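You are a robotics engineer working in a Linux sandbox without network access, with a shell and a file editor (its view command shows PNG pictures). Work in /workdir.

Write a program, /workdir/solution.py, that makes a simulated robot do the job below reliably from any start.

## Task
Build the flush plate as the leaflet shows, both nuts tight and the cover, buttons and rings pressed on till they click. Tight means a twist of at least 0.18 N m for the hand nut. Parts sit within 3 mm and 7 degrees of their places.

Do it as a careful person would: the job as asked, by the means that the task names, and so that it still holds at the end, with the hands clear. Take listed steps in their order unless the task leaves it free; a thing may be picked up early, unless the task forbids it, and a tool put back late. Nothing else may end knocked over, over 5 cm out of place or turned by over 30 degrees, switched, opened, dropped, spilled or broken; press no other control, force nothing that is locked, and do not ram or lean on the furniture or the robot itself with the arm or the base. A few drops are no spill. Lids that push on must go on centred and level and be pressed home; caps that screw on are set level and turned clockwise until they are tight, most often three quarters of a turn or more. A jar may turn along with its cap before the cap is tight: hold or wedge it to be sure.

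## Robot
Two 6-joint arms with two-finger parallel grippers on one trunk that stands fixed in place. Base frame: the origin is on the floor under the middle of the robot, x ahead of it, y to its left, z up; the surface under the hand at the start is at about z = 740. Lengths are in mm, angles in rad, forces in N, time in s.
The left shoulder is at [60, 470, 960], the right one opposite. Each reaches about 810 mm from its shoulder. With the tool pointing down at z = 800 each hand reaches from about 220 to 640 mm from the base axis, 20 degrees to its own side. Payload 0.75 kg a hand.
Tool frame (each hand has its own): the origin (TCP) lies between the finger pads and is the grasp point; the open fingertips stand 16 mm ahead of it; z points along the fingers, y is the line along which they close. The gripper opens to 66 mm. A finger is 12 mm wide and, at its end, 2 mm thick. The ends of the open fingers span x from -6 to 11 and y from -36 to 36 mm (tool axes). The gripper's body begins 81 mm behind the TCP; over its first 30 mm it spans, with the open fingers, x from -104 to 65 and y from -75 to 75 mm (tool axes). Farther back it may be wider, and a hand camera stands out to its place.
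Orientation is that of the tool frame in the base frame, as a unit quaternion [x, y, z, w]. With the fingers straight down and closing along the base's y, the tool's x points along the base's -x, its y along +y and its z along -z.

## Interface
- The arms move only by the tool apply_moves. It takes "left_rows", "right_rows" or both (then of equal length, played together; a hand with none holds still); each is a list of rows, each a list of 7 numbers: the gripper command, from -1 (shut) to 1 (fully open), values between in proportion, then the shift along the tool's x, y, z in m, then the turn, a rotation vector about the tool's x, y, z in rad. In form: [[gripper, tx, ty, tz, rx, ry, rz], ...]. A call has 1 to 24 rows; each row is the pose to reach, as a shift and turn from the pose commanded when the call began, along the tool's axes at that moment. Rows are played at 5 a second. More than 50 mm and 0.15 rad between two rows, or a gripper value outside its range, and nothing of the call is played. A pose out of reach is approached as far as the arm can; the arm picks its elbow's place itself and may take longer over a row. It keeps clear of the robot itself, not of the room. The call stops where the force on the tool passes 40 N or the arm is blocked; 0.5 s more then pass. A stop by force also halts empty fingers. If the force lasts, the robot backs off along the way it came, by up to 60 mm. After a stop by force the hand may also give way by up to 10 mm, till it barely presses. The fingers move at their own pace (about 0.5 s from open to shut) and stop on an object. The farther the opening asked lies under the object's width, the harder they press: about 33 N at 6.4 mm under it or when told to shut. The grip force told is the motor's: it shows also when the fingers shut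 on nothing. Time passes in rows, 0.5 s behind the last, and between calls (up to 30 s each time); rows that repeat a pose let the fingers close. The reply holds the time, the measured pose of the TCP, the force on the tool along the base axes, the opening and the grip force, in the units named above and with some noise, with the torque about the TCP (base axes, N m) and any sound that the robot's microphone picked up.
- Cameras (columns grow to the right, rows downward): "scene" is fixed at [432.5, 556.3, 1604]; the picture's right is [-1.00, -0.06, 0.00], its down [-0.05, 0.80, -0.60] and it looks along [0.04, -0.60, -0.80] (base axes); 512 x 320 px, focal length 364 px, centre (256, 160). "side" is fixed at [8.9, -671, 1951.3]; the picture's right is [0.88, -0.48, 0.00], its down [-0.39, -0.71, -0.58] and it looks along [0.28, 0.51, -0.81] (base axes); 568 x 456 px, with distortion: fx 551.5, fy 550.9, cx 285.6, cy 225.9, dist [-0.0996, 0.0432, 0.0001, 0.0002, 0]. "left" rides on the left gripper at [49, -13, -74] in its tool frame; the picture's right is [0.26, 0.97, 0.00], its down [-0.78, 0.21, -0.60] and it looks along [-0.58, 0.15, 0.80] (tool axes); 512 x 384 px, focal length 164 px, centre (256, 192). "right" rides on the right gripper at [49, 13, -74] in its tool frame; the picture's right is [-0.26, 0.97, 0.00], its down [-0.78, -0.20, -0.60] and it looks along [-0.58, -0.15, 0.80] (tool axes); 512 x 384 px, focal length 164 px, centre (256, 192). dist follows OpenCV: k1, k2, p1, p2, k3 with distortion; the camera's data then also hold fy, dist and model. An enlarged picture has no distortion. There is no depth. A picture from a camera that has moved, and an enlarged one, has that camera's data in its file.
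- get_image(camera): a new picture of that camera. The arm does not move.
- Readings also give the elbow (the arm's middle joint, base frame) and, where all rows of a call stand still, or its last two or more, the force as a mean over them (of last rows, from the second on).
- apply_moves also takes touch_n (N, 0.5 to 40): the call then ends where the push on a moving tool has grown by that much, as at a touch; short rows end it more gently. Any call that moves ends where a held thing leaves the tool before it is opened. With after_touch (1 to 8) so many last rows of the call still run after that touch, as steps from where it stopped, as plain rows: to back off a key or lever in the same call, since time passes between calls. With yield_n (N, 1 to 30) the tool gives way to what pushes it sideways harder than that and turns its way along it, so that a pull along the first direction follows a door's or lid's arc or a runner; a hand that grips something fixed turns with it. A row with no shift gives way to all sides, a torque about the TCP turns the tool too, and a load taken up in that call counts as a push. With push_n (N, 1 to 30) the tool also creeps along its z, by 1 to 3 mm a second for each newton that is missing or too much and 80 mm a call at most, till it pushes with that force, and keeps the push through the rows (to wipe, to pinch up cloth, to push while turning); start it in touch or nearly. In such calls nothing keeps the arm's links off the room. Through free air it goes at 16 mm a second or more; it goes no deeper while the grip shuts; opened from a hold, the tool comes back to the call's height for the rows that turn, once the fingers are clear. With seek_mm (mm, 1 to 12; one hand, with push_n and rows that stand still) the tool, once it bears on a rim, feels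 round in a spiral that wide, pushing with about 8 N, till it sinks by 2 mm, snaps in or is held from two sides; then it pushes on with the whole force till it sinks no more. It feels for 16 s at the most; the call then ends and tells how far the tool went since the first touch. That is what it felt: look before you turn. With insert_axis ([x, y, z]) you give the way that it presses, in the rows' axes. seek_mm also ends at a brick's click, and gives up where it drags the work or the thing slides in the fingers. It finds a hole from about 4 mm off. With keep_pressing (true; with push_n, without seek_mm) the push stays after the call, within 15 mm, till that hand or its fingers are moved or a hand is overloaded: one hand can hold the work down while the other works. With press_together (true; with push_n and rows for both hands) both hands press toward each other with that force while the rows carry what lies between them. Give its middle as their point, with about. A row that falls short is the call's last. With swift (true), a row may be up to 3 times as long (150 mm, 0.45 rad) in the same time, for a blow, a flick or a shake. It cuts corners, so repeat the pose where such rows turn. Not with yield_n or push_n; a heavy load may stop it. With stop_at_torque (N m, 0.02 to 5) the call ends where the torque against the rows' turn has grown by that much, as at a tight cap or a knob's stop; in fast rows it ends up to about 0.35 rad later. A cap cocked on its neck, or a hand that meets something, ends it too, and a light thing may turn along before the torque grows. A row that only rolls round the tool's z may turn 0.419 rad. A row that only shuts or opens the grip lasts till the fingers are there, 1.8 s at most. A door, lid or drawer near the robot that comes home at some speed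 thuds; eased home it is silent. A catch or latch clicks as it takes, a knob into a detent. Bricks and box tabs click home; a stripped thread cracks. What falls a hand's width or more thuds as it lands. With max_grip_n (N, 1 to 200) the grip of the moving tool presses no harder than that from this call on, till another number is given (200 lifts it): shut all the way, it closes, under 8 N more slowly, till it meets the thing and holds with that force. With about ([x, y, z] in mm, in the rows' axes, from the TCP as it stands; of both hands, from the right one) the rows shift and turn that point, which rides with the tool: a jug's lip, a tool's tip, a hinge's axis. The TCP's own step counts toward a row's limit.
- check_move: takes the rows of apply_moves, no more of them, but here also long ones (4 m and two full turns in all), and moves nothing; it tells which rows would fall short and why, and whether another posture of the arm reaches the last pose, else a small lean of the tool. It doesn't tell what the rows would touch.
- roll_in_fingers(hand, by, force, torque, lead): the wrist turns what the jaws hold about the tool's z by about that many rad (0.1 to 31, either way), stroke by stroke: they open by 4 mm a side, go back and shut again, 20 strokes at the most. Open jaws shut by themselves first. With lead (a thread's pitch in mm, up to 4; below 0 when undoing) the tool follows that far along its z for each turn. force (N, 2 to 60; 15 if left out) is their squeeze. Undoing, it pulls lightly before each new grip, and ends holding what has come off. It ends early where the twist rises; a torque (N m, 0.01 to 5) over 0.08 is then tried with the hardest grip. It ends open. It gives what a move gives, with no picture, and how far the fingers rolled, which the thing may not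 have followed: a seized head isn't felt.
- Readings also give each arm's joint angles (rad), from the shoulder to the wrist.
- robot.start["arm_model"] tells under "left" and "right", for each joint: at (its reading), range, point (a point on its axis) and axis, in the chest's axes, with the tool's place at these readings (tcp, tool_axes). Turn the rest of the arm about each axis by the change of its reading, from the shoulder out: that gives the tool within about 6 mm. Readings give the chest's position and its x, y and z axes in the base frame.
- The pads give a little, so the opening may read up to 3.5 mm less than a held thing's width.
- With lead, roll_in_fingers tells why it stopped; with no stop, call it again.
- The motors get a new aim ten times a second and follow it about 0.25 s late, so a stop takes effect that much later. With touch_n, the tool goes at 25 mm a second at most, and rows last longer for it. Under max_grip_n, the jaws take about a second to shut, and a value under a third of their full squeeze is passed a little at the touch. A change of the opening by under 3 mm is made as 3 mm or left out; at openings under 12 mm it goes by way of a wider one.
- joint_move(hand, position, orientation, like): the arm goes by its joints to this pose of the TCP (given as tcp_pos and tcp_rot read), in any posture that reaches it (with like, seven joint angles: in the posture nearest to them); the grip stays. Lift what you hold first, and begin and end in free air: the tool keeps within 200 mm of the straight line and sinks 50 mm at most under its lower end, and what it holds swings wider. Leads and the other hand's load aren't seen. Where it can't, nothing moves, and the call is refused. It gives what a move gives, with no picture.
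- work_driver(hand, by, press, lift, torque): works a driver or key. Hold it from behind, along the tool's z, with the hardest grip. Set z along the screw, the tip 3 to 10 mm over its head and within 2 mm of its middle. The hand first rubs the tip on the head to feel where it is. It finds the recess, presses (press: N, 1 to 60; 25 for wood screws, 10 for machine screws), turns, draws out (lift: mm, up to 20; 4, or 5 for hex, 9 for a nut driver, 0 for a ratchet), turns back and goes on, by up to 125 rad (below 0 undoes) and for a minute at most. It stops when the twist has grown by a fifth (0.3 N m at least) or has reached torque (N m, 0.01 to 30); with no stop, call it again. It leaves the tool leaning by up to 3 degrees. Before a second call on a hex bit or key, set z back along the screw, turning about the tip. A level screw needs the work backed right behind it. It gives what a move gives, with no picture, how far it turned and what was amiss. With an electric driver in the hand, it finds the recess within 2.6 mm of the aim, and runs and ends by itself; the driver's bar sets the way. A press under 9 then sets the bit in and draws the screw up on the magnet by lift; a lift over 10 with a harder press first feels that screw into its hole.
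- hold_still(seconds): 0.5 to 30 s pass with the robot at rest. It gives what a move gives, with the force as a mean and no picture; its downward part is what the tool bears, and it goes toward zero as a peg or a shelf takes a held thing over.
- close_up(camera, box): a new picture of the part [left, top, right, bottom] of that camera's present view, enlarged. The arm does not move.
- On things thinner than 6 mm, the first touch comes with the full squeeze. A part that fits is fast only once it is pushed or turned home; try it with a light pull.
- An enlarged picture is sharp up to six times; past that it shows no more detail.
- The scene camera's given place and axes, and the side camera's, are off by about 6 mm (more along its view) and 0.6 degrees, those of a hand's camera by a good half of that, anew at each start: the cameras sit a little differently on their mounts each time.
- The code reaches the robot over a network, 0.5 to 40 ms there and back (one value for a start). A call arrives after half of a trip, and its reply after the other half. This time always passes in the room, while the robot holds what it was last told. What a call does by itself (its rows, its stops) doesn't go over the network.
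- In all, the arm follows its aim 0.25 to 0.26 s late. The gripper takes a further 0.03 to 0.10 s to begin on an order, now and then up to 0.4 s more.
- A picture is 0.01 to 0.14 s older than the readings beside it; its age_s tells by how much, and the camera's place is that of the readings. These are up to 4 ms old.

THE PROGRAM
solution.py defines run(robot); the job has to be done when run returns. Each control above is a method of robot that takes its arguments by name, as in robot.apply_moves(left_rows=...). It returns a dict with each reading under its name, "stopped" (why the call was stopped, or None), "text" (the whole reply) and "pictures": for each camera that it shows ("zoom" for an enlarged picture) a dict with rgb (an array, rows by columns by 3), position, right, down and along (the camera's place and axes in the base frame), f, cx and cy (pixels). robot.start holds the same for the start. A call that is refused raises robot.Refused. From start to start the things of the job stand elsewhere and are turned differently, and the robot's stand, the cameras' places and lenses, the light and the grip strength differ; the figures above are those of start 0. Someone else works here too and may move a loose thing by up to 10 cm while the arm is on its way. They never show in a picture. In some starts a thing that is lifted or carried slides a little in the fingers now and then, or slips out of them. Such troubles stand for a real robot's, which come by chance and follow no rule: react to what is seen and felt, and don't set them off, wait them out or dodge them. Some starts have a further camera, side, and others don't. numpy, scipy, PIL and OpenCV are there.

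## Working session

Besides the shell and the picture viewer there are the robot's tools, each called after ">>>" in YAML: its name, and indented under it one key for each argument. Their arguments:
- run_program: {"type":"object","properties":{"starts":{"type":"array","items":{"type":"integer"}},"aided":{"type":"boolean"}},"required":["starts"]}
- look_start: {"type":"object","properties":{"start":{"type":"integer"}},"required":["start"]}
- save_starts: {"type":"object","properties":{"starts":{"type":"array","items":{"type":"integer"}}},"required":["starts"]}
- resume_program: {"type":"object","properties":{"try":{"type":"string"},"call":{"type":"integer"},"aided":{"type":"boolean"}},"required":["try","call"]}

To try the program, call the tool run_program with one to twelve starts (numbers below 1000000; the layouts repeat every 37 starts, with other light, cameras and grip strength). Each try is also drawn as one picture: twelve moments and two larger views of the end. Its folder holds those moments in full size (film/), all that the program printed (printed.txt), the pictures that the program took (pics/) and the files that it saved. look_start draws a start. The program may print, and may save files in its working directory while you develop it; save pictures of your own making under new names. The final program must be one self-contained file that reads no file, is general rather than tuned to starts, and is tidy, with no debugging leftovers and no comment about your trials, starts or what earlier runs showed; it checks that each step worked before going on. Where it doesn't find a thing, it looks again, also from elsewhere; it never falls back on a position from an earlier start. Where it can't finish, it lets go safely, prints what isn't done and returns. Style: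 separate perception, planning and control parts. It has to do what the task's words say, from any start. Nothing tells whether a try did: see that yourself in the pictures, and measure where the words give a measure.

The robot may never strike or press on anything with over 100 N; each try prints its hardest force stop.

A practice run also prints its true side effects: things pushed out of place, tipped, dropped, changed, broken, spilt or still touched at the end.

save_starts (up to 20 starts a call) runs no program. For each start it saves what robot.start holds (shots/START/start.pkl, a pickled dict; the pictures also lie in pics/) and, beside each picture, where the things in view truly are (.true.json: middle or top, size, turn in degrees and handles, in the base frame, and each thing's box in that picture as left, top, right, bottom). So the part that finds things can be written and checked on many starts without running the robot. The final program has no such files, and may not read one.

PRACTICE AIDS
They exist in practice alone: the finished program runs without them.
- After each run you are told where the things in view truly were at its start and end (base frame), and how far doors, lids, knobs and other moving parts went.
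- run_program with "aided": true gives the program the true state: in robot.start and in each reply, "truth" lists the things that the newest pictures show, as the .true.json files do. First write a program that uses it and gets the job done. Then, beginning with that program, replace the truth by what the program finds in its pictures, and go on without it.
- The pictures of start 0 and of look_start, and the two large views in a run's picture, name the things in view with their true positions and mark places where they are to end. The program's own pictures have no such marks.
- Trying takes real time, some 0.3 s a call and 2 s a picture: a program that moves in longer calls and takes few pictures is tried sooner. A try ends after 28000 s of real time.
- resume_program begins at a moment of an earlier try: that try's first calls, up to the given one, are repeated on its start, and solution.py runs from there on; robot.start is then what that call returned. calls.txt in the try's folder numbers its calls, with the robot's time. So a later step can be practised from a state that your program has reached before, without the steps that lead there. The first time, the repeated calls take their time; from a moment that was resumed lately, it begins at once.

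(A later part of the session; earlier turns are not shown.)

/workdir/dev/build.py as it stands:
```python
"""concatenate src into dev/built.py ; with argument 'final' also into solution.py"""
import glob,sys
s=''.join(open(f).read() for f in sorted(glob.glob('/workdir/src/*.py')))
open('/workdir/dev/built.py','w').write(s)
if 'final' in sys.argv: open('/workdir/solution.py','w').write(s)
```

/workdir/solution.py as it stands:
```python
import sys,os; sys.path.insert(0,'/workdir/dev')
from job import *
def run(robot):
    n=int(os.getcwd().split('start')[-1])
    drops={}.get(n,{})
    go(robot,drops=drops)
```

```bash
cd /workdir; cat src/h_job.py
```

```text
# What each arm's camera looks at to survey the work place: x, y, its distance and the tool's lean.
VIEWS = ([(-100, 70, 300, 0.0), (-60, 20, 230, 0.3), (20, 230, 250, 0.25), (-120, 290, 280, 0.0)],
         [(-100, -70, 300, 0.0), (-60, -20, 230, 0.3), (-20, -220, 250, 0.25), (-120, -340, 280, 0.0)])
TWIST, LEAST_TWIST = 0.28, 0.21  # N m at which a nut is left: as a rule, and where the pads slip before that
NUT_SQUEEZE = 31.0  # at which the pads slip round a nut before its thread can suffer
NUT_OPENING = 2 * NUT.radius + 15


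class Builder:
    """The skills that build the flush plate."""

    def __init__(self, robot):
        self.robot, self.scene = robot, Scene()
        self.arms = [Arm(robot, side) for side in ('left', 'right')]
        self.troubles = (Trouble, robot.Refused, np.linalg.LinAlgError)

    # ----- Moving about and looking -----

    def travel(self, arm, goal):
        for other in self.arms:
            if other is not arm:
                self.park(other)
        arm.parked = False
        self.move(arm, goal)

    def park(self, arm):
        if not arm.parked:
            self.move(arm, parking_pose(arm))
            arm.parked = True

    def move(self, arm, goal):
        if not arm.aim_known:
            arm.fix_aim()
        points = tool_points(max(arm.gap, arm.opening))
        if arm.load:
            points = np.vstack([points, arm.load.corners(arm.hold)])
        if not arm.follow(route(arm.calibration, arm.pose, goal, points, self.scene.obstacles()), rest=1):
            raise Trouble('the %s arm did not get through: %s' % (arm.side, arm.stopped))

    def look(self, arm, *details, close=False):
        """Takes a picture and enlargements round sets of points, and places the camera by them."""
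        pictures = [arm.snap()] + [arm.snap(points) for points in details]
        self.scene.locate(arm, pictures, close)
        return [self.scene.prepare(arm, picture) for picture in pictures]

    def see_part(self, arm, part, shift=(3, 3, 0.7), tilt=0.002, close=False):
        """Measures where a part lies, and loses it if it is not about where it was believed to be."""
        pictures = self.look(arm, part.corners(), close=close)
        match = self.scene.match_part(pictures[1:], part, shift, tilt)
        if match.share < 0.42:
            part.lose()
            raise Trouble('the %s is not where it was expected' % part.name)
        part.pose = match.moved(part.pose)
        return pictures

    def see_load(self, arm, slide, target=None, nearer=0.0):
        """Measures how the load lies in the fingers, and where the assembly is below it. The load
        may be known to be nearer to the camera than it looks."""
        self.check_load(arm)
        details = [arm.load.corners(arm.pose @ arm.hold)]
        hides_plate = arm.load.kind is COVER and norm(details[0].mean(0)[:2]) < 40
        if target is not None:
            details.append(box_points(target[:3, 3] - (60, 60, 0), target[:3, 3] + (60, 60, 5), 200))
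        picture = arm.snap(details[0]) if hides_plate else self.look(arm, *details, close=target is not None)[1]
        seen = self.scene.match_load(arm, [picture], slide).moved(arm.pose @ arm.hold)
        arm.hold = inv(arm.pose) @ shifted(seen, nearer * unit(picture.pose[:3, 3] - seen[:3, 3]))
        if hides_plate:
            self.watch(arm)

    def watch(self, arm):
        """The other hand looks from the side at a load and at the assembly under it."""
        other = next(other for other in self.arms if other is not arm)
        hand = self.scene.hand(arm) + [Body(hand_shape(), arm.pose)]
        if other.parked:
            other.parked, other.opening = False, other.OPEN
            spot = (0, 50 * np.sign(other.link.shoulder[1]), 30)
            self.move(other, view_pose(other, spot, self.scene.obstacles() + hand, 290))
        pictures = [other.snap(), other.snap(box_points((*-COVER_HALF, 0), (*COVER_HALF, 90), 999))]
        for picture in pictures:
            picture.screens = hand
        self.scene.locate(other, pictures, close=hand[1].pose[2, 3] > POST_TOP)
        pictures[1].screens = self.scene.hand(other)
        self.scene.locate_by_load(arm, pictures[1:])

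    @staticmethod
    def check_load(arm):
        if arm.gap < 4:
            raise Trouble('the %s slipped out of the fingers' % arm.load.name)

    # ----- Finding the parts -----

    def get_bearings(self):
        """Finds the board roughly in the scene camera, and each hand camera's mount by its fingers."""
        start = self.robot.start['pictures']
        place = find_board(Picture(start['scene']), self.scene.fixed)
        for arm in self.arms:
            picture = Picture(start[arm.side])
            picture.pose = arm.told_mount
            match = Match([picture], [Body(fingers_shape(arm.gap))], spread(3, 0.007), arm.told_mount[:3, 3])
            arm.calibration = Calibration(arm.link, place, inv(match.moved(np.eye(4))) @ arm.told_mount,
                                          match.cov_after + spread(0.1, 0.001))
        self.arms[1].parked = True

    def survey(self, aside):
        pictures = []
        for arm, views in sorted(zip(self.arms, VIEWS), key=lambda pair: pair[0].parked):
            for x, y, distance, lean in views:
                arm.opening = arm.OPEN
                self.travel(arm, view_pose(arm, (x, y, 0), self.scene.obstacles(), distance, lean, aside))
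                picture = arm.mosaic()
                self.scene.locate(arm, [picture])
                pictures += [self.scene.prepare(arm, picture)] if arm.calibration.sights else []
        return pictures

    def look_closer(self, spot, size):
        """Enlarged pictures of a spot from three sides."""
        arm = min(self.arms, key=lambda arm: norm(put(arm.calibration.base, arm.link.shoulder) - spot))
        pictures = []
        for aside, lean in ((-0.7, 0.3), (0, -0.1), (0.7, 0.3)):
            arm.opening = arm.OPEN
            self.travel(arm, view_pose(arm, spot, self.scene.obstacles(), 130 + size, lean, aside))
            pictures += self.look(arm, box_points(spot - size, spot + size, 999))[1:]
        return pictures

    def seek(self, part, pictures, thorough):
        """Looks for a part in pictures, and more closely where it is in doubt or may have toppled."""
        kind, search = part.kind, self.scene.search
        found = search(pictures, kind)
        if found and found[0][0] > SURE and part.last_seen is None:
            part.pose = found[0][1]
            return
        if not thorough:
            return
        fallen = [] if found and found[0][0] > SURE else search(pictures, kind, toppled=True)
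        for spot in spots_to_check(part, found, fallen):
            part.sought_at.append(spot)
            closer, region = self.look_closer(spot, kind.radius + 35), spot[:2] + np.array([[-30], [30]])
            found = sum((search(closer, kind, toppled, region, heaped=True) for toppled in (False, True)), [])
            found += [self.scene.evidence(closer, kind, pose, self.scene.things())
                      for pose in (part.last_seen, part.at(part.rest)) if pose is not None]
            evidence, pose = max(found, key=lambda one: one[0] or 0)
            if (evidence or 0) > SURE:
                part.pose, part.last_seen = pose, None
                return

    def take_stock(self, wanted):
        """Surveys the work place, from other sides again if need be, until a part is found."""
        for aside in (0, 0.5, -0.5):
            pictures = self.survey(aside)
            self.scene.review(pictures)
            for thorough in (False, True):
                for part in sorted(self.scene.parts, key=lambda part: -part.kind.radius):
                    if part.pose is None and pictures:
                        self.seek(part, pictures, thorough)
            if wanted.pose is not None:
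                return
        raise Lost('the %s is nowhere to be seen' % wanted.name)

    # ----- Fine moves -----

    def line_up(self, arm, goal, point, hover, tolerance=0.8):
        """Brings a point of the tool over its goal."""
        for k in range(5):
            height, error = arm.miss(goal, point)
            if norm(error[:2]) < tolerance and abs(error[5]) < tolerance * 0.01 and 0 < height < hover + 5:
                break
            drop = 0 if 2 < height < hover + 3 else height - hover
            arm.trim(goal, point, drop, gain=0.6 if k else 0.9)

    def lower(self, arm, goal, point, straight=0.0, limit=6.0):
        """Goes down to a goal, the last part of the way straight, unless the tool bears on
        something before. Gives the height that is left."""
        aim = min(straight, arm.miss(goal, point)[0])
        for k in range(20):
            height = arm.miss(goal, point)[0]
            if height < 1.3 or (k and arm.force[2] > limit):
                break
            drop = np.clip(0.7 * height, min(height - 0.3, 2), max(5, 0.7 * (height - straight)))
            onward = max(0, aim - height + drop) if height < straight - 0.5 else 0
            arm.trim(raised(goal, aim), point, drop, 0.6, onward)
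            aim -= onward
        return arm.miss(goal, point)[0]

    def sink(self, arm, goal, point, depth):
        """Lowers the load by a depth to its goal, and feels round for the way in where it catches.
        A ring can catch too near to its goal for the height to tell."""
        height, unsure = self.lower(arm, goal, point, depth, limit=5), arm.load.kind in RINGS
        for width in (1.5, 2.2, 3.0):
            if height < 1.5 and not unsure:
                break
            unsure = unsure and height > 4
            arm.rub(raised(goal, height), point, width)
            if arm.miss(goal, point)[0] < height - 1:
                height = self.lower(arm, goal, point, depth)
        arm.ease()

    # ----- Taking and setting down -----

    def take(self, part, move):
        arm, grip, kind = move.arm, move.grip, part.kind
        tool_in_part, toppled = inv(part.pose) @ move.take, tilt_of(part.pose) > 0.05
        clear = part.corners()[:, 2].max() - put(move.take, tool_points(grip.opening))[:, 2].min()
        arm.opening = grip.opening
        self.travel(arm, raised(move.take, clear + 22))
        pictures = self.see_part(arm, part, *((2, 0.05) if toppled else ()))
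        self.scene.review(pictures[:1], 200)
        tool = part.pose @ tool_in_part
        arm.go(raised(tool, clear + 7), pace=6)
        self.line_up(arm, raised(tool, clear), PINCH, 4, 1.5)
        if self.lower(arm, tool, PINCH, clear) > 4:
            arm.go(raised(arm.pose, 25), pace=8)
            raise Trouble('the fingers do not get round the ' + part.name)
        arm.set_gap(0, max_grip_n=200)
        arm.load, arm.hold, part.pose = part, squeezed(kind, inv(arm.pose) @ part.pose, tool_in_part), None
        if abs(arm.gap - grip.width + 1) > 4:
            self.release(arm)
            raise Trouble('the fingers got no proper hold of the ' + part.name)
        arm.go(raised(arm.pose, 25), pace=8)
        self.see_load(arm, 1.5)

    def choose_target(self, arm, place):
        """The place, turned as suits the arm and raised as far as the fingertips need."""
        for height in (0, 1.5, 3, 5, 8):
            tools = spun(arm.load.kind, raised(place, height), inv(arm.hold))
            tool = best_tool(arm.calibration, tools, arm.gap + 8, self.scene.obstacles())[1]
            if tool is not None:
                return tool @ arm.hold
        raise Trouble('the place for the %s is out of reach as it is held' % arm.load.name)

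    def tool_for(self, arm, target, height):
        """The pose of a tool, which is near to it already, that has the load at a height over a target."""
        rotation = target[:3, :3]
        if arm.load.kind.round:
            now = arm.pose @ arm.hold
            rotation = turn(turn_between(now[:3, 2], target[:3, 2])) @ now[:3, :3]
        tool = frame((*target[:2, 3], height), rotation) @ inv(arm.hold)
        turned = norm(step_between(arm.pose, tool)[3:])
        if turned > 0.3 or turned > 0.12 and best_tool(arm.calibration, [raised(tool, 5)], arm.gap,
                                                       self.scene.obstacles())[1] is None:
            raise Trouble('the %s has turned in the fingers' % arm.load.name)
        return tool

    def insert(self, arm):
        """Puts the load on what takes it."""
        part = arm.load
        target = self.choose_target(arm, part.at(part.rest))
        depth, nearer = part.entry - target[2, 3], 0.0
        over = raised(target, depth) @ inv(arm.hold)
        self.travel(arm, raised(over, 29))
        self.see_load(arm, 0.7)
        arm.go(self.tool_for(arm, target, part.entry + 14), pace=6)
        for attempt in range(5):
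            self.line_up(arm, self.tool_for(arm, target, part.entry), arm.hold[:3, 3], 8, 2)
            self.see_load(arm, 0.7, part.at(part.entry), nearer)
            goal, point = self.tool_for(arm, target, part.entry), arm.hold[:3, 3]
            self.line_up(arm, goal, point, 5)
            self.sink(arm, raised(goal, -depth), point, depth)
            self.see_load(arm, 1.5, nearer=nearer)
            reached = arm.pose @ arm.hold
            if part.lines_up(reached, target[2, 3] + part.leeway + (attempt - 1) / 2, 0.05 + 0.02 * attempt):
                self.release(arm)
                part.pose = part.at(part.rest) if part.kind.round else part.pose
                self.see_part(arm, part, (2, 2, 3), 0.04)
                return
            if part.kind is SPRING and abs(part.entry - reached[2, 3]) < 6:
                # Coils show their distance poorly; standing on the rod, the spring's height tells it.
                nearer += np.clip(2 * (part.entry - reached[2, 3]), -2.5, 2.5)
            # Drawn back askew, a part would jam and pull along what it is on.
            squared = self.tool_for(arm, target, reached[2, 3] + 2)
            arm.go(squared, raised(squared, max(0, part.entry + 4 - reached[2, 3])), pace=5)
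        raise Trouble('the %s does not go in' % part.name)

    def set_down(self, arm, place):
        """Sets the load on a free place."""
        part, target = arm.load, self.choose_target(arm, place)
        self.travel(arm, raised(target, 45) @ inv(arm.hold))
        self.see_load(arm, 0.7)
        goal, point = self.tool_for(arm, target, target[2, 3]), arm.hold[:3, 3]
        arm.go(raised(goal, 20), pace=6)
        self.line_up(arm, raised(goal, 12), point, 4, 1.5)
        self.lower(arm, raised(goal, -0.5), point, 12, limit=5)
        self.check_load(arm)
        arm.ease()
        self.release(arm)
        if tilt_of(place) > 0.05:
            part.lose()
        else:
            part.pose = level(*part.pose[:2, 3], place[2, 3], yaw_of(part.pose))
            self.see_part(arm, part)

    def release(self, arm):
        part = arm.load
        arm.load, part.pose = None, arm.pose @ arm.hold
        arm.set_gap(arm.gap + 10)
        arm.go(raised(arm.pose, 40), pace=8)

    def bring(self, part):
        """Puts a part in its place, or on the way there where no arm can do it in one move."""
        twins = [twin for twin in self.scene.lying if twin.kind is part.kind and not twin.seated]
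        target = part.at(part.rest + 2)
        for planner in (plan_direct, plan_relay, plan_righting):
            moves = [(planner(self.arms, part.kind, source, target, self.scene.obstacles(twin)), twin)
                     for twin in twins for source in part.kind.readings(twin.pose)]
            move, twin = min(moves, key=lambda pair: pair[0].cost if pair[0] else np.inf)
            if move:
                break
        else:
            part.lose()
            raise Trouble('no hand can take the %s as it seems to lie' % part.name)
        twin.pose, part.pose = part.pose, move.source
        self.take(part, move)
        if planner is plan_direct:
            self.insert(move.arm)
        else:
            self.set_down(move.arm, move.place)

    def secure(self):
        """Moves away from the board's front edge what a jolt could tip over it and off the counter."""
        for part in self.scene.lying:
            margin = put(part.pose, part.kind.middle)[0] - BOARD[0, 0]
            if margin < 1 + part.kind.height / 8 and not part.secured:
                part.secured = True
                if move := plan_aside(self.arms, part.kind, part.pose, self.scene.obstacles(part)):
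                    self.take(part, move)
                    self.set_down(move.arm, move.place)

    # ----- Fastening -----

    def stroke(self, arm, tools, back, twist):
        """Turns a nut along tool poses, from where the hand stands, and goes back along others."""
        start = tools[0]
        offset = (put(arm.pose, PINCH) - put(start, PINCH)).clip(-3, 3)
        onto = inv(start) @ shifted(start, offset - start[:3, 1] * (offset @ start[:3, 1]))
        arm.follow([arm.calibration.joints(tool @ onto) for tool in tools[1:]], rest=2, opening=0, push=3,
                   max_grip_n=NUT_SQUEEZE, stop_at_torque=twist)
        if abs(arm.gap - 2 * NUT.radius) > 2.5:
            arm.opening = arm.gap + 6
            arm.go(raised(arm.pose, 30), pace=6)
            raise Trouble('the fingers came off the nut')
        tight = 'torque' in (arm.stopped or '')
        reached = np.argmax([tool[:3, 1] @ arm.pose[:3, 1] for tool in tools])
        arm.follow([arm.calibration.joints(tool) for tool in back[reached::-1]], rest=1, opening=NUT_OPENING)
        return reached * STROKE_STEP, tight

    def tighten(self, nut):
        """Runs a nut down its stud, stroke by stroke, until it twice stands the twist."""
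        _, tools, arm = min(((*plan_strokes(arm, nut.seat, self.scene.obstacles(nut)), arm) for arm in self.arms),
                            key=lambda plan: plan[0])
        if tools is None:
            raise Lost('no hand can turn the ' + nut.name)
        height, arm.opening, nut.tries = nut.proud, NUT_OPENING, nut.tries + 1
        self.travel(arm, raised(tools[0], height + 34))
        self.look(arm, nut.corners(), close=True)
        arm.go(raised(tools[0], height + 20), pace=6)
        self.line_up(arm, raised(tools[0], height + 12), PINCH, 4, 1.5)
        self.lower(arm, raised(tools[0], height + 1), PINCH, 11)
        turned, looked, idle, lift, stood, first = 0.0, 0.0, 0.0, 0.0, 0, height
        while stood < 2:
            start = raised(tools[0], height)
            lift -= 0.4 * arm.miss(start, PINCH)[0]
            there, back = [[raised(tool, height + extra) for tool in tools] for extra in (0, lift)]
            angle, tight = self.stroke(arm, there, back, LEAST_TWIST if idle > 10 or nut.tries > 1 else TWIST)
            turned, height = turned + max(angle, 0.3), max(0, height - angle / (2 * np.pi))
            if tight or not angle or turned > looked + 2.8:
                self.see_part(arm, nut, (0.5, 0.5, 1), close=True)
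                looked, height = turned, max(0, nut.proud)
            stood, idle = (stood + 1) * (tight and height < 1), (idle + angle) * (height < 1)
            if turned > 2 * np.pi * (first - height + 4):
                raise Trouble('the %s does not get tight' % nut.name)
        arm.go(raised(arm.pose, 30), pace=6)

    @property
    def clicked(self):
        return any(arm.clicked for arm in self.arms)

    def hover(self, part, spot, gap):
        """Brings fingertips just over a spot on a part. Gives the arm, and the tool's pose on that spot."""
        arm, tool = plan_press(self.arms, spot, gap, self.scene.obstacles())
        if arm is None:
            raise Lost('no hand can press the ' + part.name)
        arm.opening = gap
        self.travel(arm, raised(tool, 28))
        self.look(arm, part.corners(), close=True)
        arm.go(raised(tool, 12), pace=6)
        self.line_up(arm, raised(tool, 2), TIP, 4, 1.2)
        return arm, tool

    def coax(self, ring):
        """Presses level a ring that has caught on the rim of its hole, and slides it in."""
        inward = unit(((ring.seat - ring.pose)[:3, 3] + 20 * ring.pose[:3, 2]) * (1, 1, 0))
        high_side = unit(-inward @ ring.pose[:3, :2]) * (ring.kind.radius - 3)
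        arm, tool = self.hover(ring, put(ring.pose, (*high_side, ring.kind.height)), 0)
        self.lower(arm, tool, TIP, limit=3)
        arm.bear([arm.calibration.joints(tool)] * 3, 5, TIP)
        drags = [turn(Z * 0.5 * np.sin(1.5 * k)) @ inward * 0.3 * k for k in range(14)]
        arm.bear([arm.q] * len(drags), 2.5, TIP, drags)
        arm.ease()
        arm.go(raised(arm.pose, 35), pace=8)
        arm.set_gap(44)
        self.see_part(arm, ring, (2, 2, 3), 0.08)

    def press(self, part):
        """Presses a part with the fingertips, harder and harder, until it clicks.

        A part that stands several such presses without a sound counts as home if it looks so."""
        gap = 2 * part.kind.radius - 8 if part.kind in RINGS else 0
        arm, tool = self.hover(part, part.pose[:3, 3] + Z * part.kind.height, gap)
        posture, part.tries = arm.calibration.joints(tool), part.tries + 1
        for force in range(4, 36, 4):
            if not arm.bear([posture] * 3, [force - 2, force, force], TIP) or self.clicked:
                break
        arm.bear([posture] * 3, [force / 2, 0, 0], TIP)
        arm.opening = max(gap, 44)
        arm.go(raised(arm.pose, 35), pace=8)
        self.see_part(arm, part, (1, 1, 1.5), 0.02)
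        if not (part.in_place and (self.clicked or part.tries >= 3 and part.proud < 0.5)):
            raise Trouble('the %s did not click home' % part.name)

    # ----- The job -----

    def persist(self, step, failure):
        """Does a step till it tells of success, and starts over from how things lie after a trouble."""
        for attempt in range(10):
            try:
                self.empty_hands()
                if step():
                    return
            except self.troubles as trouble:
                print('Trying again: %s.' % trouble)
        raise Lost(failure)

    def advance(self, part):
        """Takes a part on from where it is, and fastens it if it gets to its place. Tells whether it did."""
        if part.pose is None:
            self.take_stock(part)
        if not part.in_place:
            (self.coax if part.round_button(part.pose) else self.bring)(part)
        if part.in_place:
            if part.kind is NUT:
                self.secure()
                self.tighten(part)
            elif part.rest > part.seat[2, 3]:
                self.press(part)
            part.pose, part.seated = part.seat, True
        return part.seated

    def fit(self, part):
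        for arm in self.arms:
            arm.clicked = False
        self.persist(partial(self.advance, part), 'the %s could not be fitted' % part.name)

    def empty_hands(self):
        """Sets down what a hand still holds, and notes what it has dropped."""
        for arm in self.arms:
            if arm.load and arm.gap < 4:
                arm.load.last_seen, arm.load = arm.pose @ arm.hold, None
            elif (ring := arm.load) and ring.round_button(arm.pose @ arm.hold):
                self.release(arm)
                self.see_part(arm, ring, (2, 2, 3), 0.08)
            elif arm.load:
                self.set_down(arm, plan_rest(arm, self.scene.obstacles()))

    def inspect(self, parts):
        """Looks over fitted parts from three sides, and loses those that do not show in their places."""
        pictures = self.look_closer(Z * 25, 65)
        for part in parts:
            evidence = self.scene.evidence(pictures, part.kind, part.pose, self.scene.things(part))[0]
            if evidence is not None and evidence < DOUBTFUL:
                part.lose()
        return True

    def assemble(self, parts):
        """Fits parts in their order, looks them over, and fits again what has come off."""
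        for part in parts:
            self.fit(part)
        self.persist(partial(self.inspect, parts), 'the work could not be looked over')
        for part in parts:
            if not part.seated:
                self.fit(part)

    def build(self):
        self.get_bearings()
        hidden = [part.kind for part in self.scene.parts].index(COVER)
        try:
            self.assemble(self.scene.parts[:hidden])
            self.assemble(self.scene.parts[hidden:])
            print('The flush plate is built.')
        except Lost as reason:
            print('Not done: %s. Still to fit: %s.'
                  % (reason, ', '.join(part.name for part in self.scene.parts if not part.seated)))
        for step in [self.empty_hands] * 2 + [partial(self.park, arm) for arm in self.arms] * 2:
            try:
                step()
            except self.troubles as trouble:
                print('While clearing up: %s.' % trouble)


def run(robot):
    Builder(robot).build()
```

```bash
cd /workdir; python dev/build.py final; awk 'length>120{print FILENAME": "FNR}' solution.py; python -m pyflakes solution.py 2>&1 | head; sed -n 1,330p solution.py
```

```text
python3.13: No module named pyflakes
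"""Builds the flush plate with two arms, guided by the hand cameras.

The file has five parts: geometry, models of the things and of the robot, perception, planning
and control. Lengths are in mm, angles in rad. Poses are 4 x 4 matrices. The "work frame" has its
origin under the middle of the back plate, on top of the board, with x toward the wall and z up.
"""
from contextlib import suppress
from functools import partial

import cv2
import numpy as np
from scipy.ndimage import distance_transform_edt, gaussian_filter1d
from scipy.spatial import ConvexHull, cKDTree
from scipy.spatial.transform import Rotation

# ======================================================================================
# Geometry
# ======================================================================================

X, Y, Z = np.eye(3)
norm = np.linalg.norm


def unit(v):
    v = np.asarray(v, float)
    return v / np.maximum(norm(v, axis=-1, keepdims=True), 1e-12)


def wrap(angle):
    return (angle + np.pi) % (2 * np.pi) - np.pi


def turn(vector):
    """Rotation matrix of a rotation vector."""
    return cv2.Rodrigues(np.asarray(vector, float))[0]


def turn_of(rotation):
    return Rotation.from_matrix(rotation).as_rotvec()


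def turn_between(a, b):
    """The shortest rotation vector that takes direction a to direction b."""
    axis = np.cross(a, b)
    if norm(axis) < 1e-9:
        axis = np.cross(a, X if abs(a[0]) < 0.9 else Y) * 1e-9
    return unit(axis) * np.arctan2(norm(axis), np.dot(a, b))


def frame(position=(0, 0, 0), rotation=np.eye(3)):
    pose = np.eye(4)
    pose[:3, :3], pose[:3, 3] = rotation, position
    return pose


def level(x, y, z=0.0, yaw=0.0):
    return frame((x, y, z), turn(Z * yaw))


def yaw_of(pose):
    return np.arctan2(pose[1, 0] - pose[0, 1], pose[0, 0] + pose[1, 1])


def tilt_of(pose):
    return np.arccos(np.clip(pose[2, 2], -1, 1))


def inv(pose):
    return frame(-pose[:3, :3].T @ pose[:3, 3], pose[:3, :3].T)


def put(pose, points):
    return np.asarray(points, float) @ pose[:3, :3].T + pose[:3, 3]


def shifted(pose, shift):
    return frame(pose[:3, 3] + shift, pose[:3, :3])


def raised(pose, height):
    return shifted(pose, Z * height)


def nudged(pose, step, centre=None):
    """The pose shifted by step[:3] and turned by step[3:] about a centre (else its origin)."""
    centre = pose[:3, 3] if centre is None else centre
    rotation = turn(step[3:])
    return frame(rotation @ (pose[:3, 3] - centre) + centre + step[:3], rotation @ pose[:3, :3])


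def step_between(a, b):
    """The step for which nudged(a, step) is b."""
    return np.r_[b[:3, 3] - a[:3, 3], turn_of(b[:3, :3] @ a[:3, :3].T)]


def skew(v):
    return np.array([[0, -v[2], v[1]], [v[2], 0, -v[0]], [-v[1], v[0], 0]])


def spread(shift, angle):
    """Covariance of a step with these standard deviations."""
    return np.diag(np.r_[np.ones(3) * shift, np.ones(3) * angle] ** 2)


def grid(low, high, spacing):
    """The multiples of a spacing between two corners, as rows by columns by 2."""
    return np.stack(np.meshgrid(*[np.arange(np.ceil(a / spacing), b / spacing) * spacing for a, b in zip(low, high)],
                                indexing='ij'), -1)


# ======================================================================================
# Models of the things and of the robot
# ======================================================================================

class Shape:
    """A rigid shape: samples along its edges, for matching pictures, and the solids it fills.

    A sample holds its place, its tangent, the normals of the two faces that meet there, its
    spacing, how well it shows when both faces are seen, and its number along the edge."""

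    def __init__(self):
        self.edges, self.walls, self.solids = np.zeros((0, 15)), [], []

    @staticmethod
    def _samples(points, tangent, face_a, face_b, spacing, crease):
        one = np.ones((len(points), 1))
        return np.hstack([points, tangent * one, face_a * one, face_b * one, spacing * one, crease * one,
                          np.arange(len(points))[:, None]])

    def line(self, p, q, face_a, face_b, crease=1.0):
        p, q = np.array(p, float), np.array(q, float)
        count = 8 * int(np.ceil(norm(q - p) / 12))
        points = p + (q - p) * ((np.arange(count) + 0.5) / count)[:, None]
        self.edges = np.vstack([self.edges, self._samples(points, unit(q - p), unit(face_a), unit(face_b),
                                                          norm(q - p) / count, crease)])
        return self

    def prism(self, corners, bottom, top, which='tsb', crease=1.0):
        """Top, side and bottom edges of an upright prism whose corners run anticlockwise."""
        corners = np.c_[corners, np.zeros(len(corners))]
        for p, q, r in zip(corners, np.roll(corners, -1, 0), np.roll(corners, -2, 0)):
            face = np.cross(q - p, Z)
            if 't' in which:
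                self.line(p + Z * top, q + Z * top, face, Z, crease)
            if 'b' in which:
                self.line(p + Z * bottom, q + Z * bottom, face, -Z, crease)
            if 's' in which:
                self.line(q + Z * bottom, q + Z * top, face, np.cross(r - q, Z), crease)
        return self

    def box(self, low, high, which='', holes=()):
        """A solid box with upright holes (x, y, radius), and those of its edges that are named."""
        (x0, y0, z0), (x1, y1, z1) = low, high = np.sort([low, high], axis=0)
        self.solids.append((np.vstack([np.eye(3), -np.eye(3)]), np.r_[high, -low], None, holes))
        return self.prism([(x0, y0), (x1, y0), (x1, y1), (x0, y1)], z0, z1, which)

    def hull(self, points):
        planes = np.unique(np.round(ConvexHull(points).equations, 6), axis=0)
        self.solids.append((planes[:, :3], -planes[:, 3], None, ()))
        return self

    def tube(self, bore, radius, bottom, top, at=(0, 0)):
        self.solids.append((np.array([Z, -Z]), np.array([top, -bottom]), (*at, radius), [(*at, bore)] * bool(bore)))
        return self

    def lathe(self, profile, at=(0, 0), crease=0.5):
        """Edges of a turned profile of (radius, z) points that has the material on its left."""
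        profile = np.array(profile, float)
        way = unit(np.diff(profile, axis=0))
        for (radius, z), before, after in zip(profile[1:], way, way[1:]):
            count = int(max(32, 2 ** np.ceil(np.log2(8 * radius))))
            angle = np.arange(count) * 2 * np.pi / count
            out = np.c_[np.cos(angle), np.sin(angle), 0 * angle]
            faces = [out * w[1] - Z * w[0] for w in (before, after)]
            self.edges = np.vstack([self.edges, self._samples(out * radius + (*at, z), np.cross(Z, out), *faces,
                                                              2 * np.pi * radius / count, crease)])
        self.walls += [(np.array([*at, 0.0]), p[0], p[1], q[1]) for p, q, w in zip(profile, profile[1:], way)
                       if w[1] > 0.98 and q[1] - p[1] > 2]
        return self

    def samples(self, eye):
        """The edge samples, with the outlines that round walls have as seen from a point."""
        rows = [self.edges]
        for axis, radius, bottom, top in self.walls:
            toward = (eye - axis) * (1, 1, 0)
            if norm(toward) < 1.2 * radius:
                continue
            cosine, toward = radius / norm(toward), unit(toward)
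            for side in (-1, 1):
                out = toward * cosine + np.cross(Z, toward) * side * np.sqrt(1 - cosine ** 2)
                heights = bottom + (top - bottom) * (np.arange(16)[:, None] + 0.5) / 16
                rows.append(self._samples(axis + out * radius + Z * heights, Z, out + 0.2 * toward,
                                          out - 0.2 * toward, (top - bottom) / 16, 1))
        return np.vstack(rows)

    def first_hit(self, origin, rays, graze=0.0):
        """How far unit rays run till they enter a solid and stay in it for more than a graze."""
        def through_circle(x, y, radius):
            offset, flat = origin[:2] - (x, y), rays[:, :2]
            a, b = (flat ** 2).sum(1) + 1e-12, flat @ offset
            square = b * b - a * (offset @ offset - radius ** 2)
            half = np.sqrt(np.maximum(square, 0))
            return np.where(square > 0, (-b - half) / a, np.inf), np.where(square > 0, (half - b) / a, -np.inf)

        nearest = np.full(len(rays), np.inf)
        for normals, levels, circle, holes in self.solids:
            slope = normals @ rays.T
            slope[np.abs(slope) < 1e-9] = 1e-9
            cross = (levels - normals @ origin)[:, None] / slope
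            enter, leave = np.where(slope < 0, cross, -np.inf).max(0), np.where(slope > 0, cross, np.inf).min(0)
            if circle:
                a, b = through_circle(*circle)
                enter, leave = np.maximum(enter, a), np.minimum(leave, b)
            for hole in holes:
                a, b = through_circle(*hole)
                enter = np.where((a <= enter + graze) & (b > enter), b, enter)
            nearest = np.where((leave > enter + graze) & (enter > 0), np.minimum(nearest, enter), nearest)
        return nearest

    def distance(self, points):
        """A lower bound on the distance of points from the solids; negative inside."""
        nearest = np.full(len(points), np.inf)
        for normals, levels, circle, holes in self.solids:
            away = (normals @ points.T - levels[:, None]).max(0)
            if circle:
                away = np.maximum(away, np.hypot(*(points[:, :2] - circle[:2]).T) - circle[2])
            for x, y, radius in holes:
                away = np.maximum(away, radius - np.hypot(*(points[:, :2] - (x, y)).T))
            nearest = np.minimum(nearest, away)
        return nearest


class Body:
    def __init__(self, shape, pose=None):
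        self.shape, self.pose = shape, np.eye(4) if pose is None else pose


def clearance(points, bodies):
    """For each point, its least distance from the bodies."""
    return np.min([body.shape.distance(put(inv(body.pose), points)) for body in bodies], axis=0)


def relief(cells, bodies):
    """The height of the bodies' tops over points."""
    eye = Z * 1e5
    rays = unit(cells.reshape(-1, 2) @ np.eye(2, 3) - eye)
    hits = [body.shape.first_hit(put(inv(body.pose), eye), rays @ body.pose[:3, :3]) for body in bodies]
    return (eye[2] + np.min(hits, axis=0) * rays[:, 2]).reshape(cells.shape[:-1])


# The back plate and what goes on it. Heights count from the board.
PLATE_TOP, POST_TOP, SOCKET_TOP, STUD_TOP = 8.0, 40.9, 18.1, 34.1
PITCH = 42.0  # studs (along x), sockets and cover holes (along y) lie this far from the middle
PLATE_HALF, COVER_HALF = np.array([60.8, 93.8]), np.array([65, 98])
COUNTER, BOARD_HEIGHT = -9.0, 749.0  # the counter's top, and the board's height over the floor
BOARD = np.array([[-160.0, -340.0], [220.0, 320.0]])


def plate_shape():
    shape = Shape().box((*-PLATE_HALF, 0), (*PLATE_HALF, PLATE_TOP - 0.45), 't')
    for a in (-1, 1):
        for b in (-1, 1):
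            shape.box((a * 51.05, b * 84.2, PLATE_TOP), (a * 60.95, b * 93.8, POST_TOP), 'ts')
        shape.lathe([(15, PLATE_TOP), (10, PLATE_TOP), (10, SOCKET_TOP - 0.9), (9.1, SOCKET_TOP), (7.2, SOCKET_TOP),
                     (6.3, SOCKET_TOP - 0.9), (6.3, PLATE_TOP)], (0, a * PITCH))
        shape.tube(6.3, 10, PLATE_TOP, SOCKET_TOP, (0, a * PITCH))
        shape.lathe([(2.93, PLATE_TOP), (2.93, STUD_TOP - 1), (1.95, STUD_TOP), (0, STUD_TOP)], (a * PITCH, 0))
        shape.tube(0, 3, PLATE_TOP, STUD_TOP, (a * PITCH, 0))
    return shape


def board_shape():
    """The board with the wooden blocks that hold the back plate."""
    shape = Shape().box((*BOARD[0], COUNTER), (*BOARD[1], -0.6))
    (x0, y0), (x1, y1) = BOARD
    shape.line((x0, y0, -0.6), (x0, y1, -0.6), -X, Z)
    for b, y in ((-1, y0), (1, y1)):
        shape.line((x0, y, -0.6), (x1, y, -0.6), b * Y, Z)
        for a in (-1, 1):
            shape.box((a * 39.55, b * 94.7, 0), (a * 69.4, b * 102.35, 7), 'ts')
            shape.box((a * 61.7, b * 72.6, 0), (a * 69.4, b * 102.35, 7), 'ts')
    return shape


def leaflet_shape():
    low, high = [[np.array([104.6 + 0.24 * z, y, z]) for y in (-280.5, 140.5)] for z in (0.5, 296)]
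    face = (-1, 0, 0.24)
    shape = Shape().line(*low, face, -Z).line(low[0], high[0], face, -Y).line(low[1], high[1], face, Y)
    return shape.hull(low + high + [(219, y, 0) for y in (-280, 140)])


def fixtures_shape():
    """The other wooden rails, rings and pegs on the board."""
    shape = Shape()
    for a in (-1, 1):
        shape.box((117, 240 + a * 17, 0), (153, 240 + a * 27, 10))
    for x, y, radius in ((-35, 155, 12), (-35, 217, 12), (-35, 277, 6), (-97, 277, 6), (-97, 217, 3), (-97, 155, 3),
                         (-100, -151, 5.5), (-100, -224, 5.5)):
        shape.tube(0, radius, 0, 10, (x, y))
    return shape


def room_shape():
    """The counter, the wall and the row of toiletries beside the board."""
    shape = Shape().box((-175, -1200, -100), (230, 1200, COUNTER)).box((220, -1200, -100), (400, 1200, 900))
    return shape.box((-116, -420, COUNTER), (30, -372, 14)).box((55, -420, COUNTER), (112, -372, 65))


def brace_shape():
    half = [(54, -13), (54, 13), (16, 13), (16, 64), (-16, 64), (-16, 13)]
    shape = Shape().prism(half + [(-x, -y) for x, y in half], 0, 10, crease=0.5)
    wide, narrow = [(0, a * PITCH, 10.5) for a in (-1, 1)], [(a * PITCH, 0, 3.5) for a in (-1, 1)]
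    for x, y, radius in wide + narrow:
        shape.lathe([(radius + 2, 10), (radius, 10), (radius, 0), (radius + 2, 0)], (x, y), 0.7)
    return shape.box((-16, -64, 0), (16, 64, 10), holes=wide).box((-54, -13, 0), (54, 13, 10), holes=narrow)


COVER_HOLES = [(0, PITCH, 26.8), (0, -PITCH, 20.9)]


def cover_shape():
    corners = np.array([(-1, -1), (1, -1), (1, 1), (-1, 1)])
    shape = Shape().prism(corners * COVER_HALF, 0, 37, 't').prism(corners * (COVER_HALF - 0.35), 0.3, 37, 'sb')
    for x, y, radius in COVER_HOLES:
        shape.lathe([(radius + 5, 37), (radius, 37), (radius, 33.3), (radius + 5, 33.3)], (x, y), 1)
    for a in (-1, 1):
        shape.box((a * 62, -98, 0), (a * 65, 98, 37)).box((-65, a * 95, 0), (65, a * 98, 37))
    return shape.box((-65, -98, 33), (65, 98, 37), holes=COVER_HOLES)
```

```bash
cd /workdir; ls runs/053_start82/; grep -n -i -B12 -A12 "did not click" runs/053_start82/o.txt | cut -c1-220 | head -80
```

```text
calls.txt
ck_0000_fit_cross_brace.pkl
ck_0113_fit_far_hand_nut.pkl
ck_0146_tighten_far_hand_nut.pkl
ck_0210_fit_near_hand_nut.pkl
ck_0253_tighten_near_hand_nut.pkl
ck_0336_fit_red_push_rod.pkl
ck_0372_fit_blue_push_rod.pkl
ck_0405_fit_spring_on_the_red_rod.pkl
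ck_0495_fit_spring_on_the_blue_rod.pkl
ck_0529_inspect.pkl
ck_0538_fit_cover_plate.pkl
ck_0594_fit_large_flush_button.pkl
ck_0639_fit_small_flush_button.pkl
ck_0685_fit_large_trim_ring.pkl
ck_0744_fit_small_trim_ring.pkl
ck_0809_inspect.pkl
film
film.png
log.pkl
o.txt
pics
printed.txt
solution.py
v0051_survey.jpg
v0060_closer.jpg
v0070_closer.jpg
v0079_closer.jpg
v0082_part.jpg
v0090_held.jpg
v0094_held.jpg
v0100_held.jpg
v0109_held.jpg
v0113_part.jpg
v0116_part.jpg
v0125_held.jpg
v0128_held.jpg
v0134_held.jpg
v0142_held.jpg
v0146_part.jpg
v0163_part.jpg
v0169_part.jpg
v0175_part.jpg
v0181_part.jpg
v0187_part.jpg
v0193_part.jpg
v0199_part.jpg
v0205_part.jpg
v0209_part.jpg
v0215_part.jpg
v0226_held.jpg
v0230_held.jpg
v0236_held.jpg
v0249_held.jpg
v0253_part.jpg
v0267_part.jpg
v0273_part.jpg
v0279_part.jpg
v0285_part.jpg
v0291_part.jpg
v0297_part.jpg
v0303_part.jpg
v0309_part.jpg
v0315_part.jpg
v0321_part.jpg
v0327_part.jpg
v0331_part.jpg
v0335_part.jpg
v0340_part.jpg
v0350_held.jpg
v0353_held.jpg
v0359_held.jpg
v0368_held.jpg
v0372_part.jpg
v0375_part.jpg
v0385_held.jpg
v0388_held.jpg
v0394_held.jpg
v0401_held.jpg
v0405_part.jpg
v0408_part.jpg
v0418_held.jpg
v0421_held.jpg
v0426_held.jpg
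v0439_held.jpg
v0444_held.jpg
v0457_held.jpg
v0462_held.jpg
v0474_held.jpg
v0479_held.jpg
v0491_held.jpg
v0495_part.jpg
v0498_part.jpg
v0507_held.jpg
v0510_held.jpg
v0515_held.jpg
v0525_held.jpg
v0529_part.jpg
v0538_closer.jpg
v0542_part.jpg
v0551_held.jpg
v0556_held.jpg
v0556_watch.jpg
v0561_held.jpg
v0561_watch.jpg
v0573_held.jpg
v0573_watch.jpg
v0577_part.jpg
v0594_part.jpg
v0597_part.jpg
v0605_held.jpg
v0608_held.jpg
v0613_held.jpg
v0623_held.jpg
v0627_part.jpg
v0639_part.jpg
v0642_part.jpg
v0652_held.jpg
v0655_held.jpg
v0661_held.jpg
v0670_held.jpg
v0674_part.jpg
v0685_part.jpg
v0688_part.jpg
v0696_held.jpg
v0699_held.jpg
v0705_held.jpg
v0715_held.jpg
v0719_held.jpg
v0727_held.jpg
v0731_part.jpg
v0744_part.jpg
v0748_part.jpg
v0756_held.jpg
v0759_held.jpg
v0764_held.jpg
v0771_held.jpg
v0775_part.jpg
v0794_part.jpg
v0809_part.jpg
v0818_closer.jpg
417-[764]     up 0 h 3.3 [ 0.14  0.62  0.    7.98 -7.38  0.  ]
418-[767]     low 3 h 1.1 [-0.71  0.83  0.    9.46 -5.47  1.42] Fz 5.1
419-        rub 1.5 h -0.5 Fz 6.1
420-[771]   held [-0.16  0.02 -0.27  8.55 39.2  -4.35] share 0.82 n 0 at [  0.63 -43.29  45.39] axis [13.99 43.38] gap 45.2
421-[775]   part small trim ring [ 0.56  0.7  -0.63 -3.9   1.74  0.  ] share 0.86 n 0 [  0.55 -41.32  41.37]
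422-     truth small trim ring [  3. -44.  48.] yaw 173.0 tilt 0 [42. 53.]
423-[775] PRESS small trim ring
424-      locate left [ 0.5  -1.81  0.42  0.46 -0.68  0.16] share 0.66 n 0 tries 1
425-[782]     up 1 h 4.2 [ 0.66  0.29  0.   -7.22 -5.06  3.42]
426-   STOP stopped in row 3 (left hand): the force on the tool passed its limit at 40 N (the readings are from after the stop); the commanded pose is now the measured one F [ 3.8 -4.   3.3] T [0.22, 0.27, -0.03]
427-[794]   part small trim ring [-0.48 -0.86  0.41  7.54 -0.47  0.  ] share 0.82 n 0 [  0.07 -42.14  41.77]
428-     truth small trim ring [  3. -44.  48.] yaw 172.0 tilt 0 [42. 53.]
429:Trying again: the small trim ring did not click home.
430-[794] PRESS small trim ring
431-   fix_aim left True [-1.01 -0.39  1.06 -2.42 -1.09 -0.76]
432-      locate left [ 0.85 -0.4   0.1   1.68  3.68  0.33] share 0.71 n 0 tries 1
433-[801]     up 2 h 4.4 [  1.11  -0.25   0.    -7.53 -12.28  -0.64]
434-   HEARD 'snap'
435-[809]   part small trim ring [ 0.11  0.17 -1.48  3.01  2.78  0.  ] share 0.84 n 0 [  0.17 -41.95  40.3 ]
436-     truth small trim ring [  3. -44.  47.] yaw 172.0 tilt 0 [41. 52.]
437-[809] INSPECT
438-[809] CLOSER [ 0.  0. 25.] 65
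439-    evidence COVER [0. 0. 9.] 0.95 [-0.    0.02  8.98]
440-    evidence LARGE_BUTTON [ 0. 42. 32.] 0.68 [-0.16 42.34 31.44]
441-    evidence SMALL_BUTTON [  0. -42.  32.] 0.66 [  0.17 -42.26  31.85]
```

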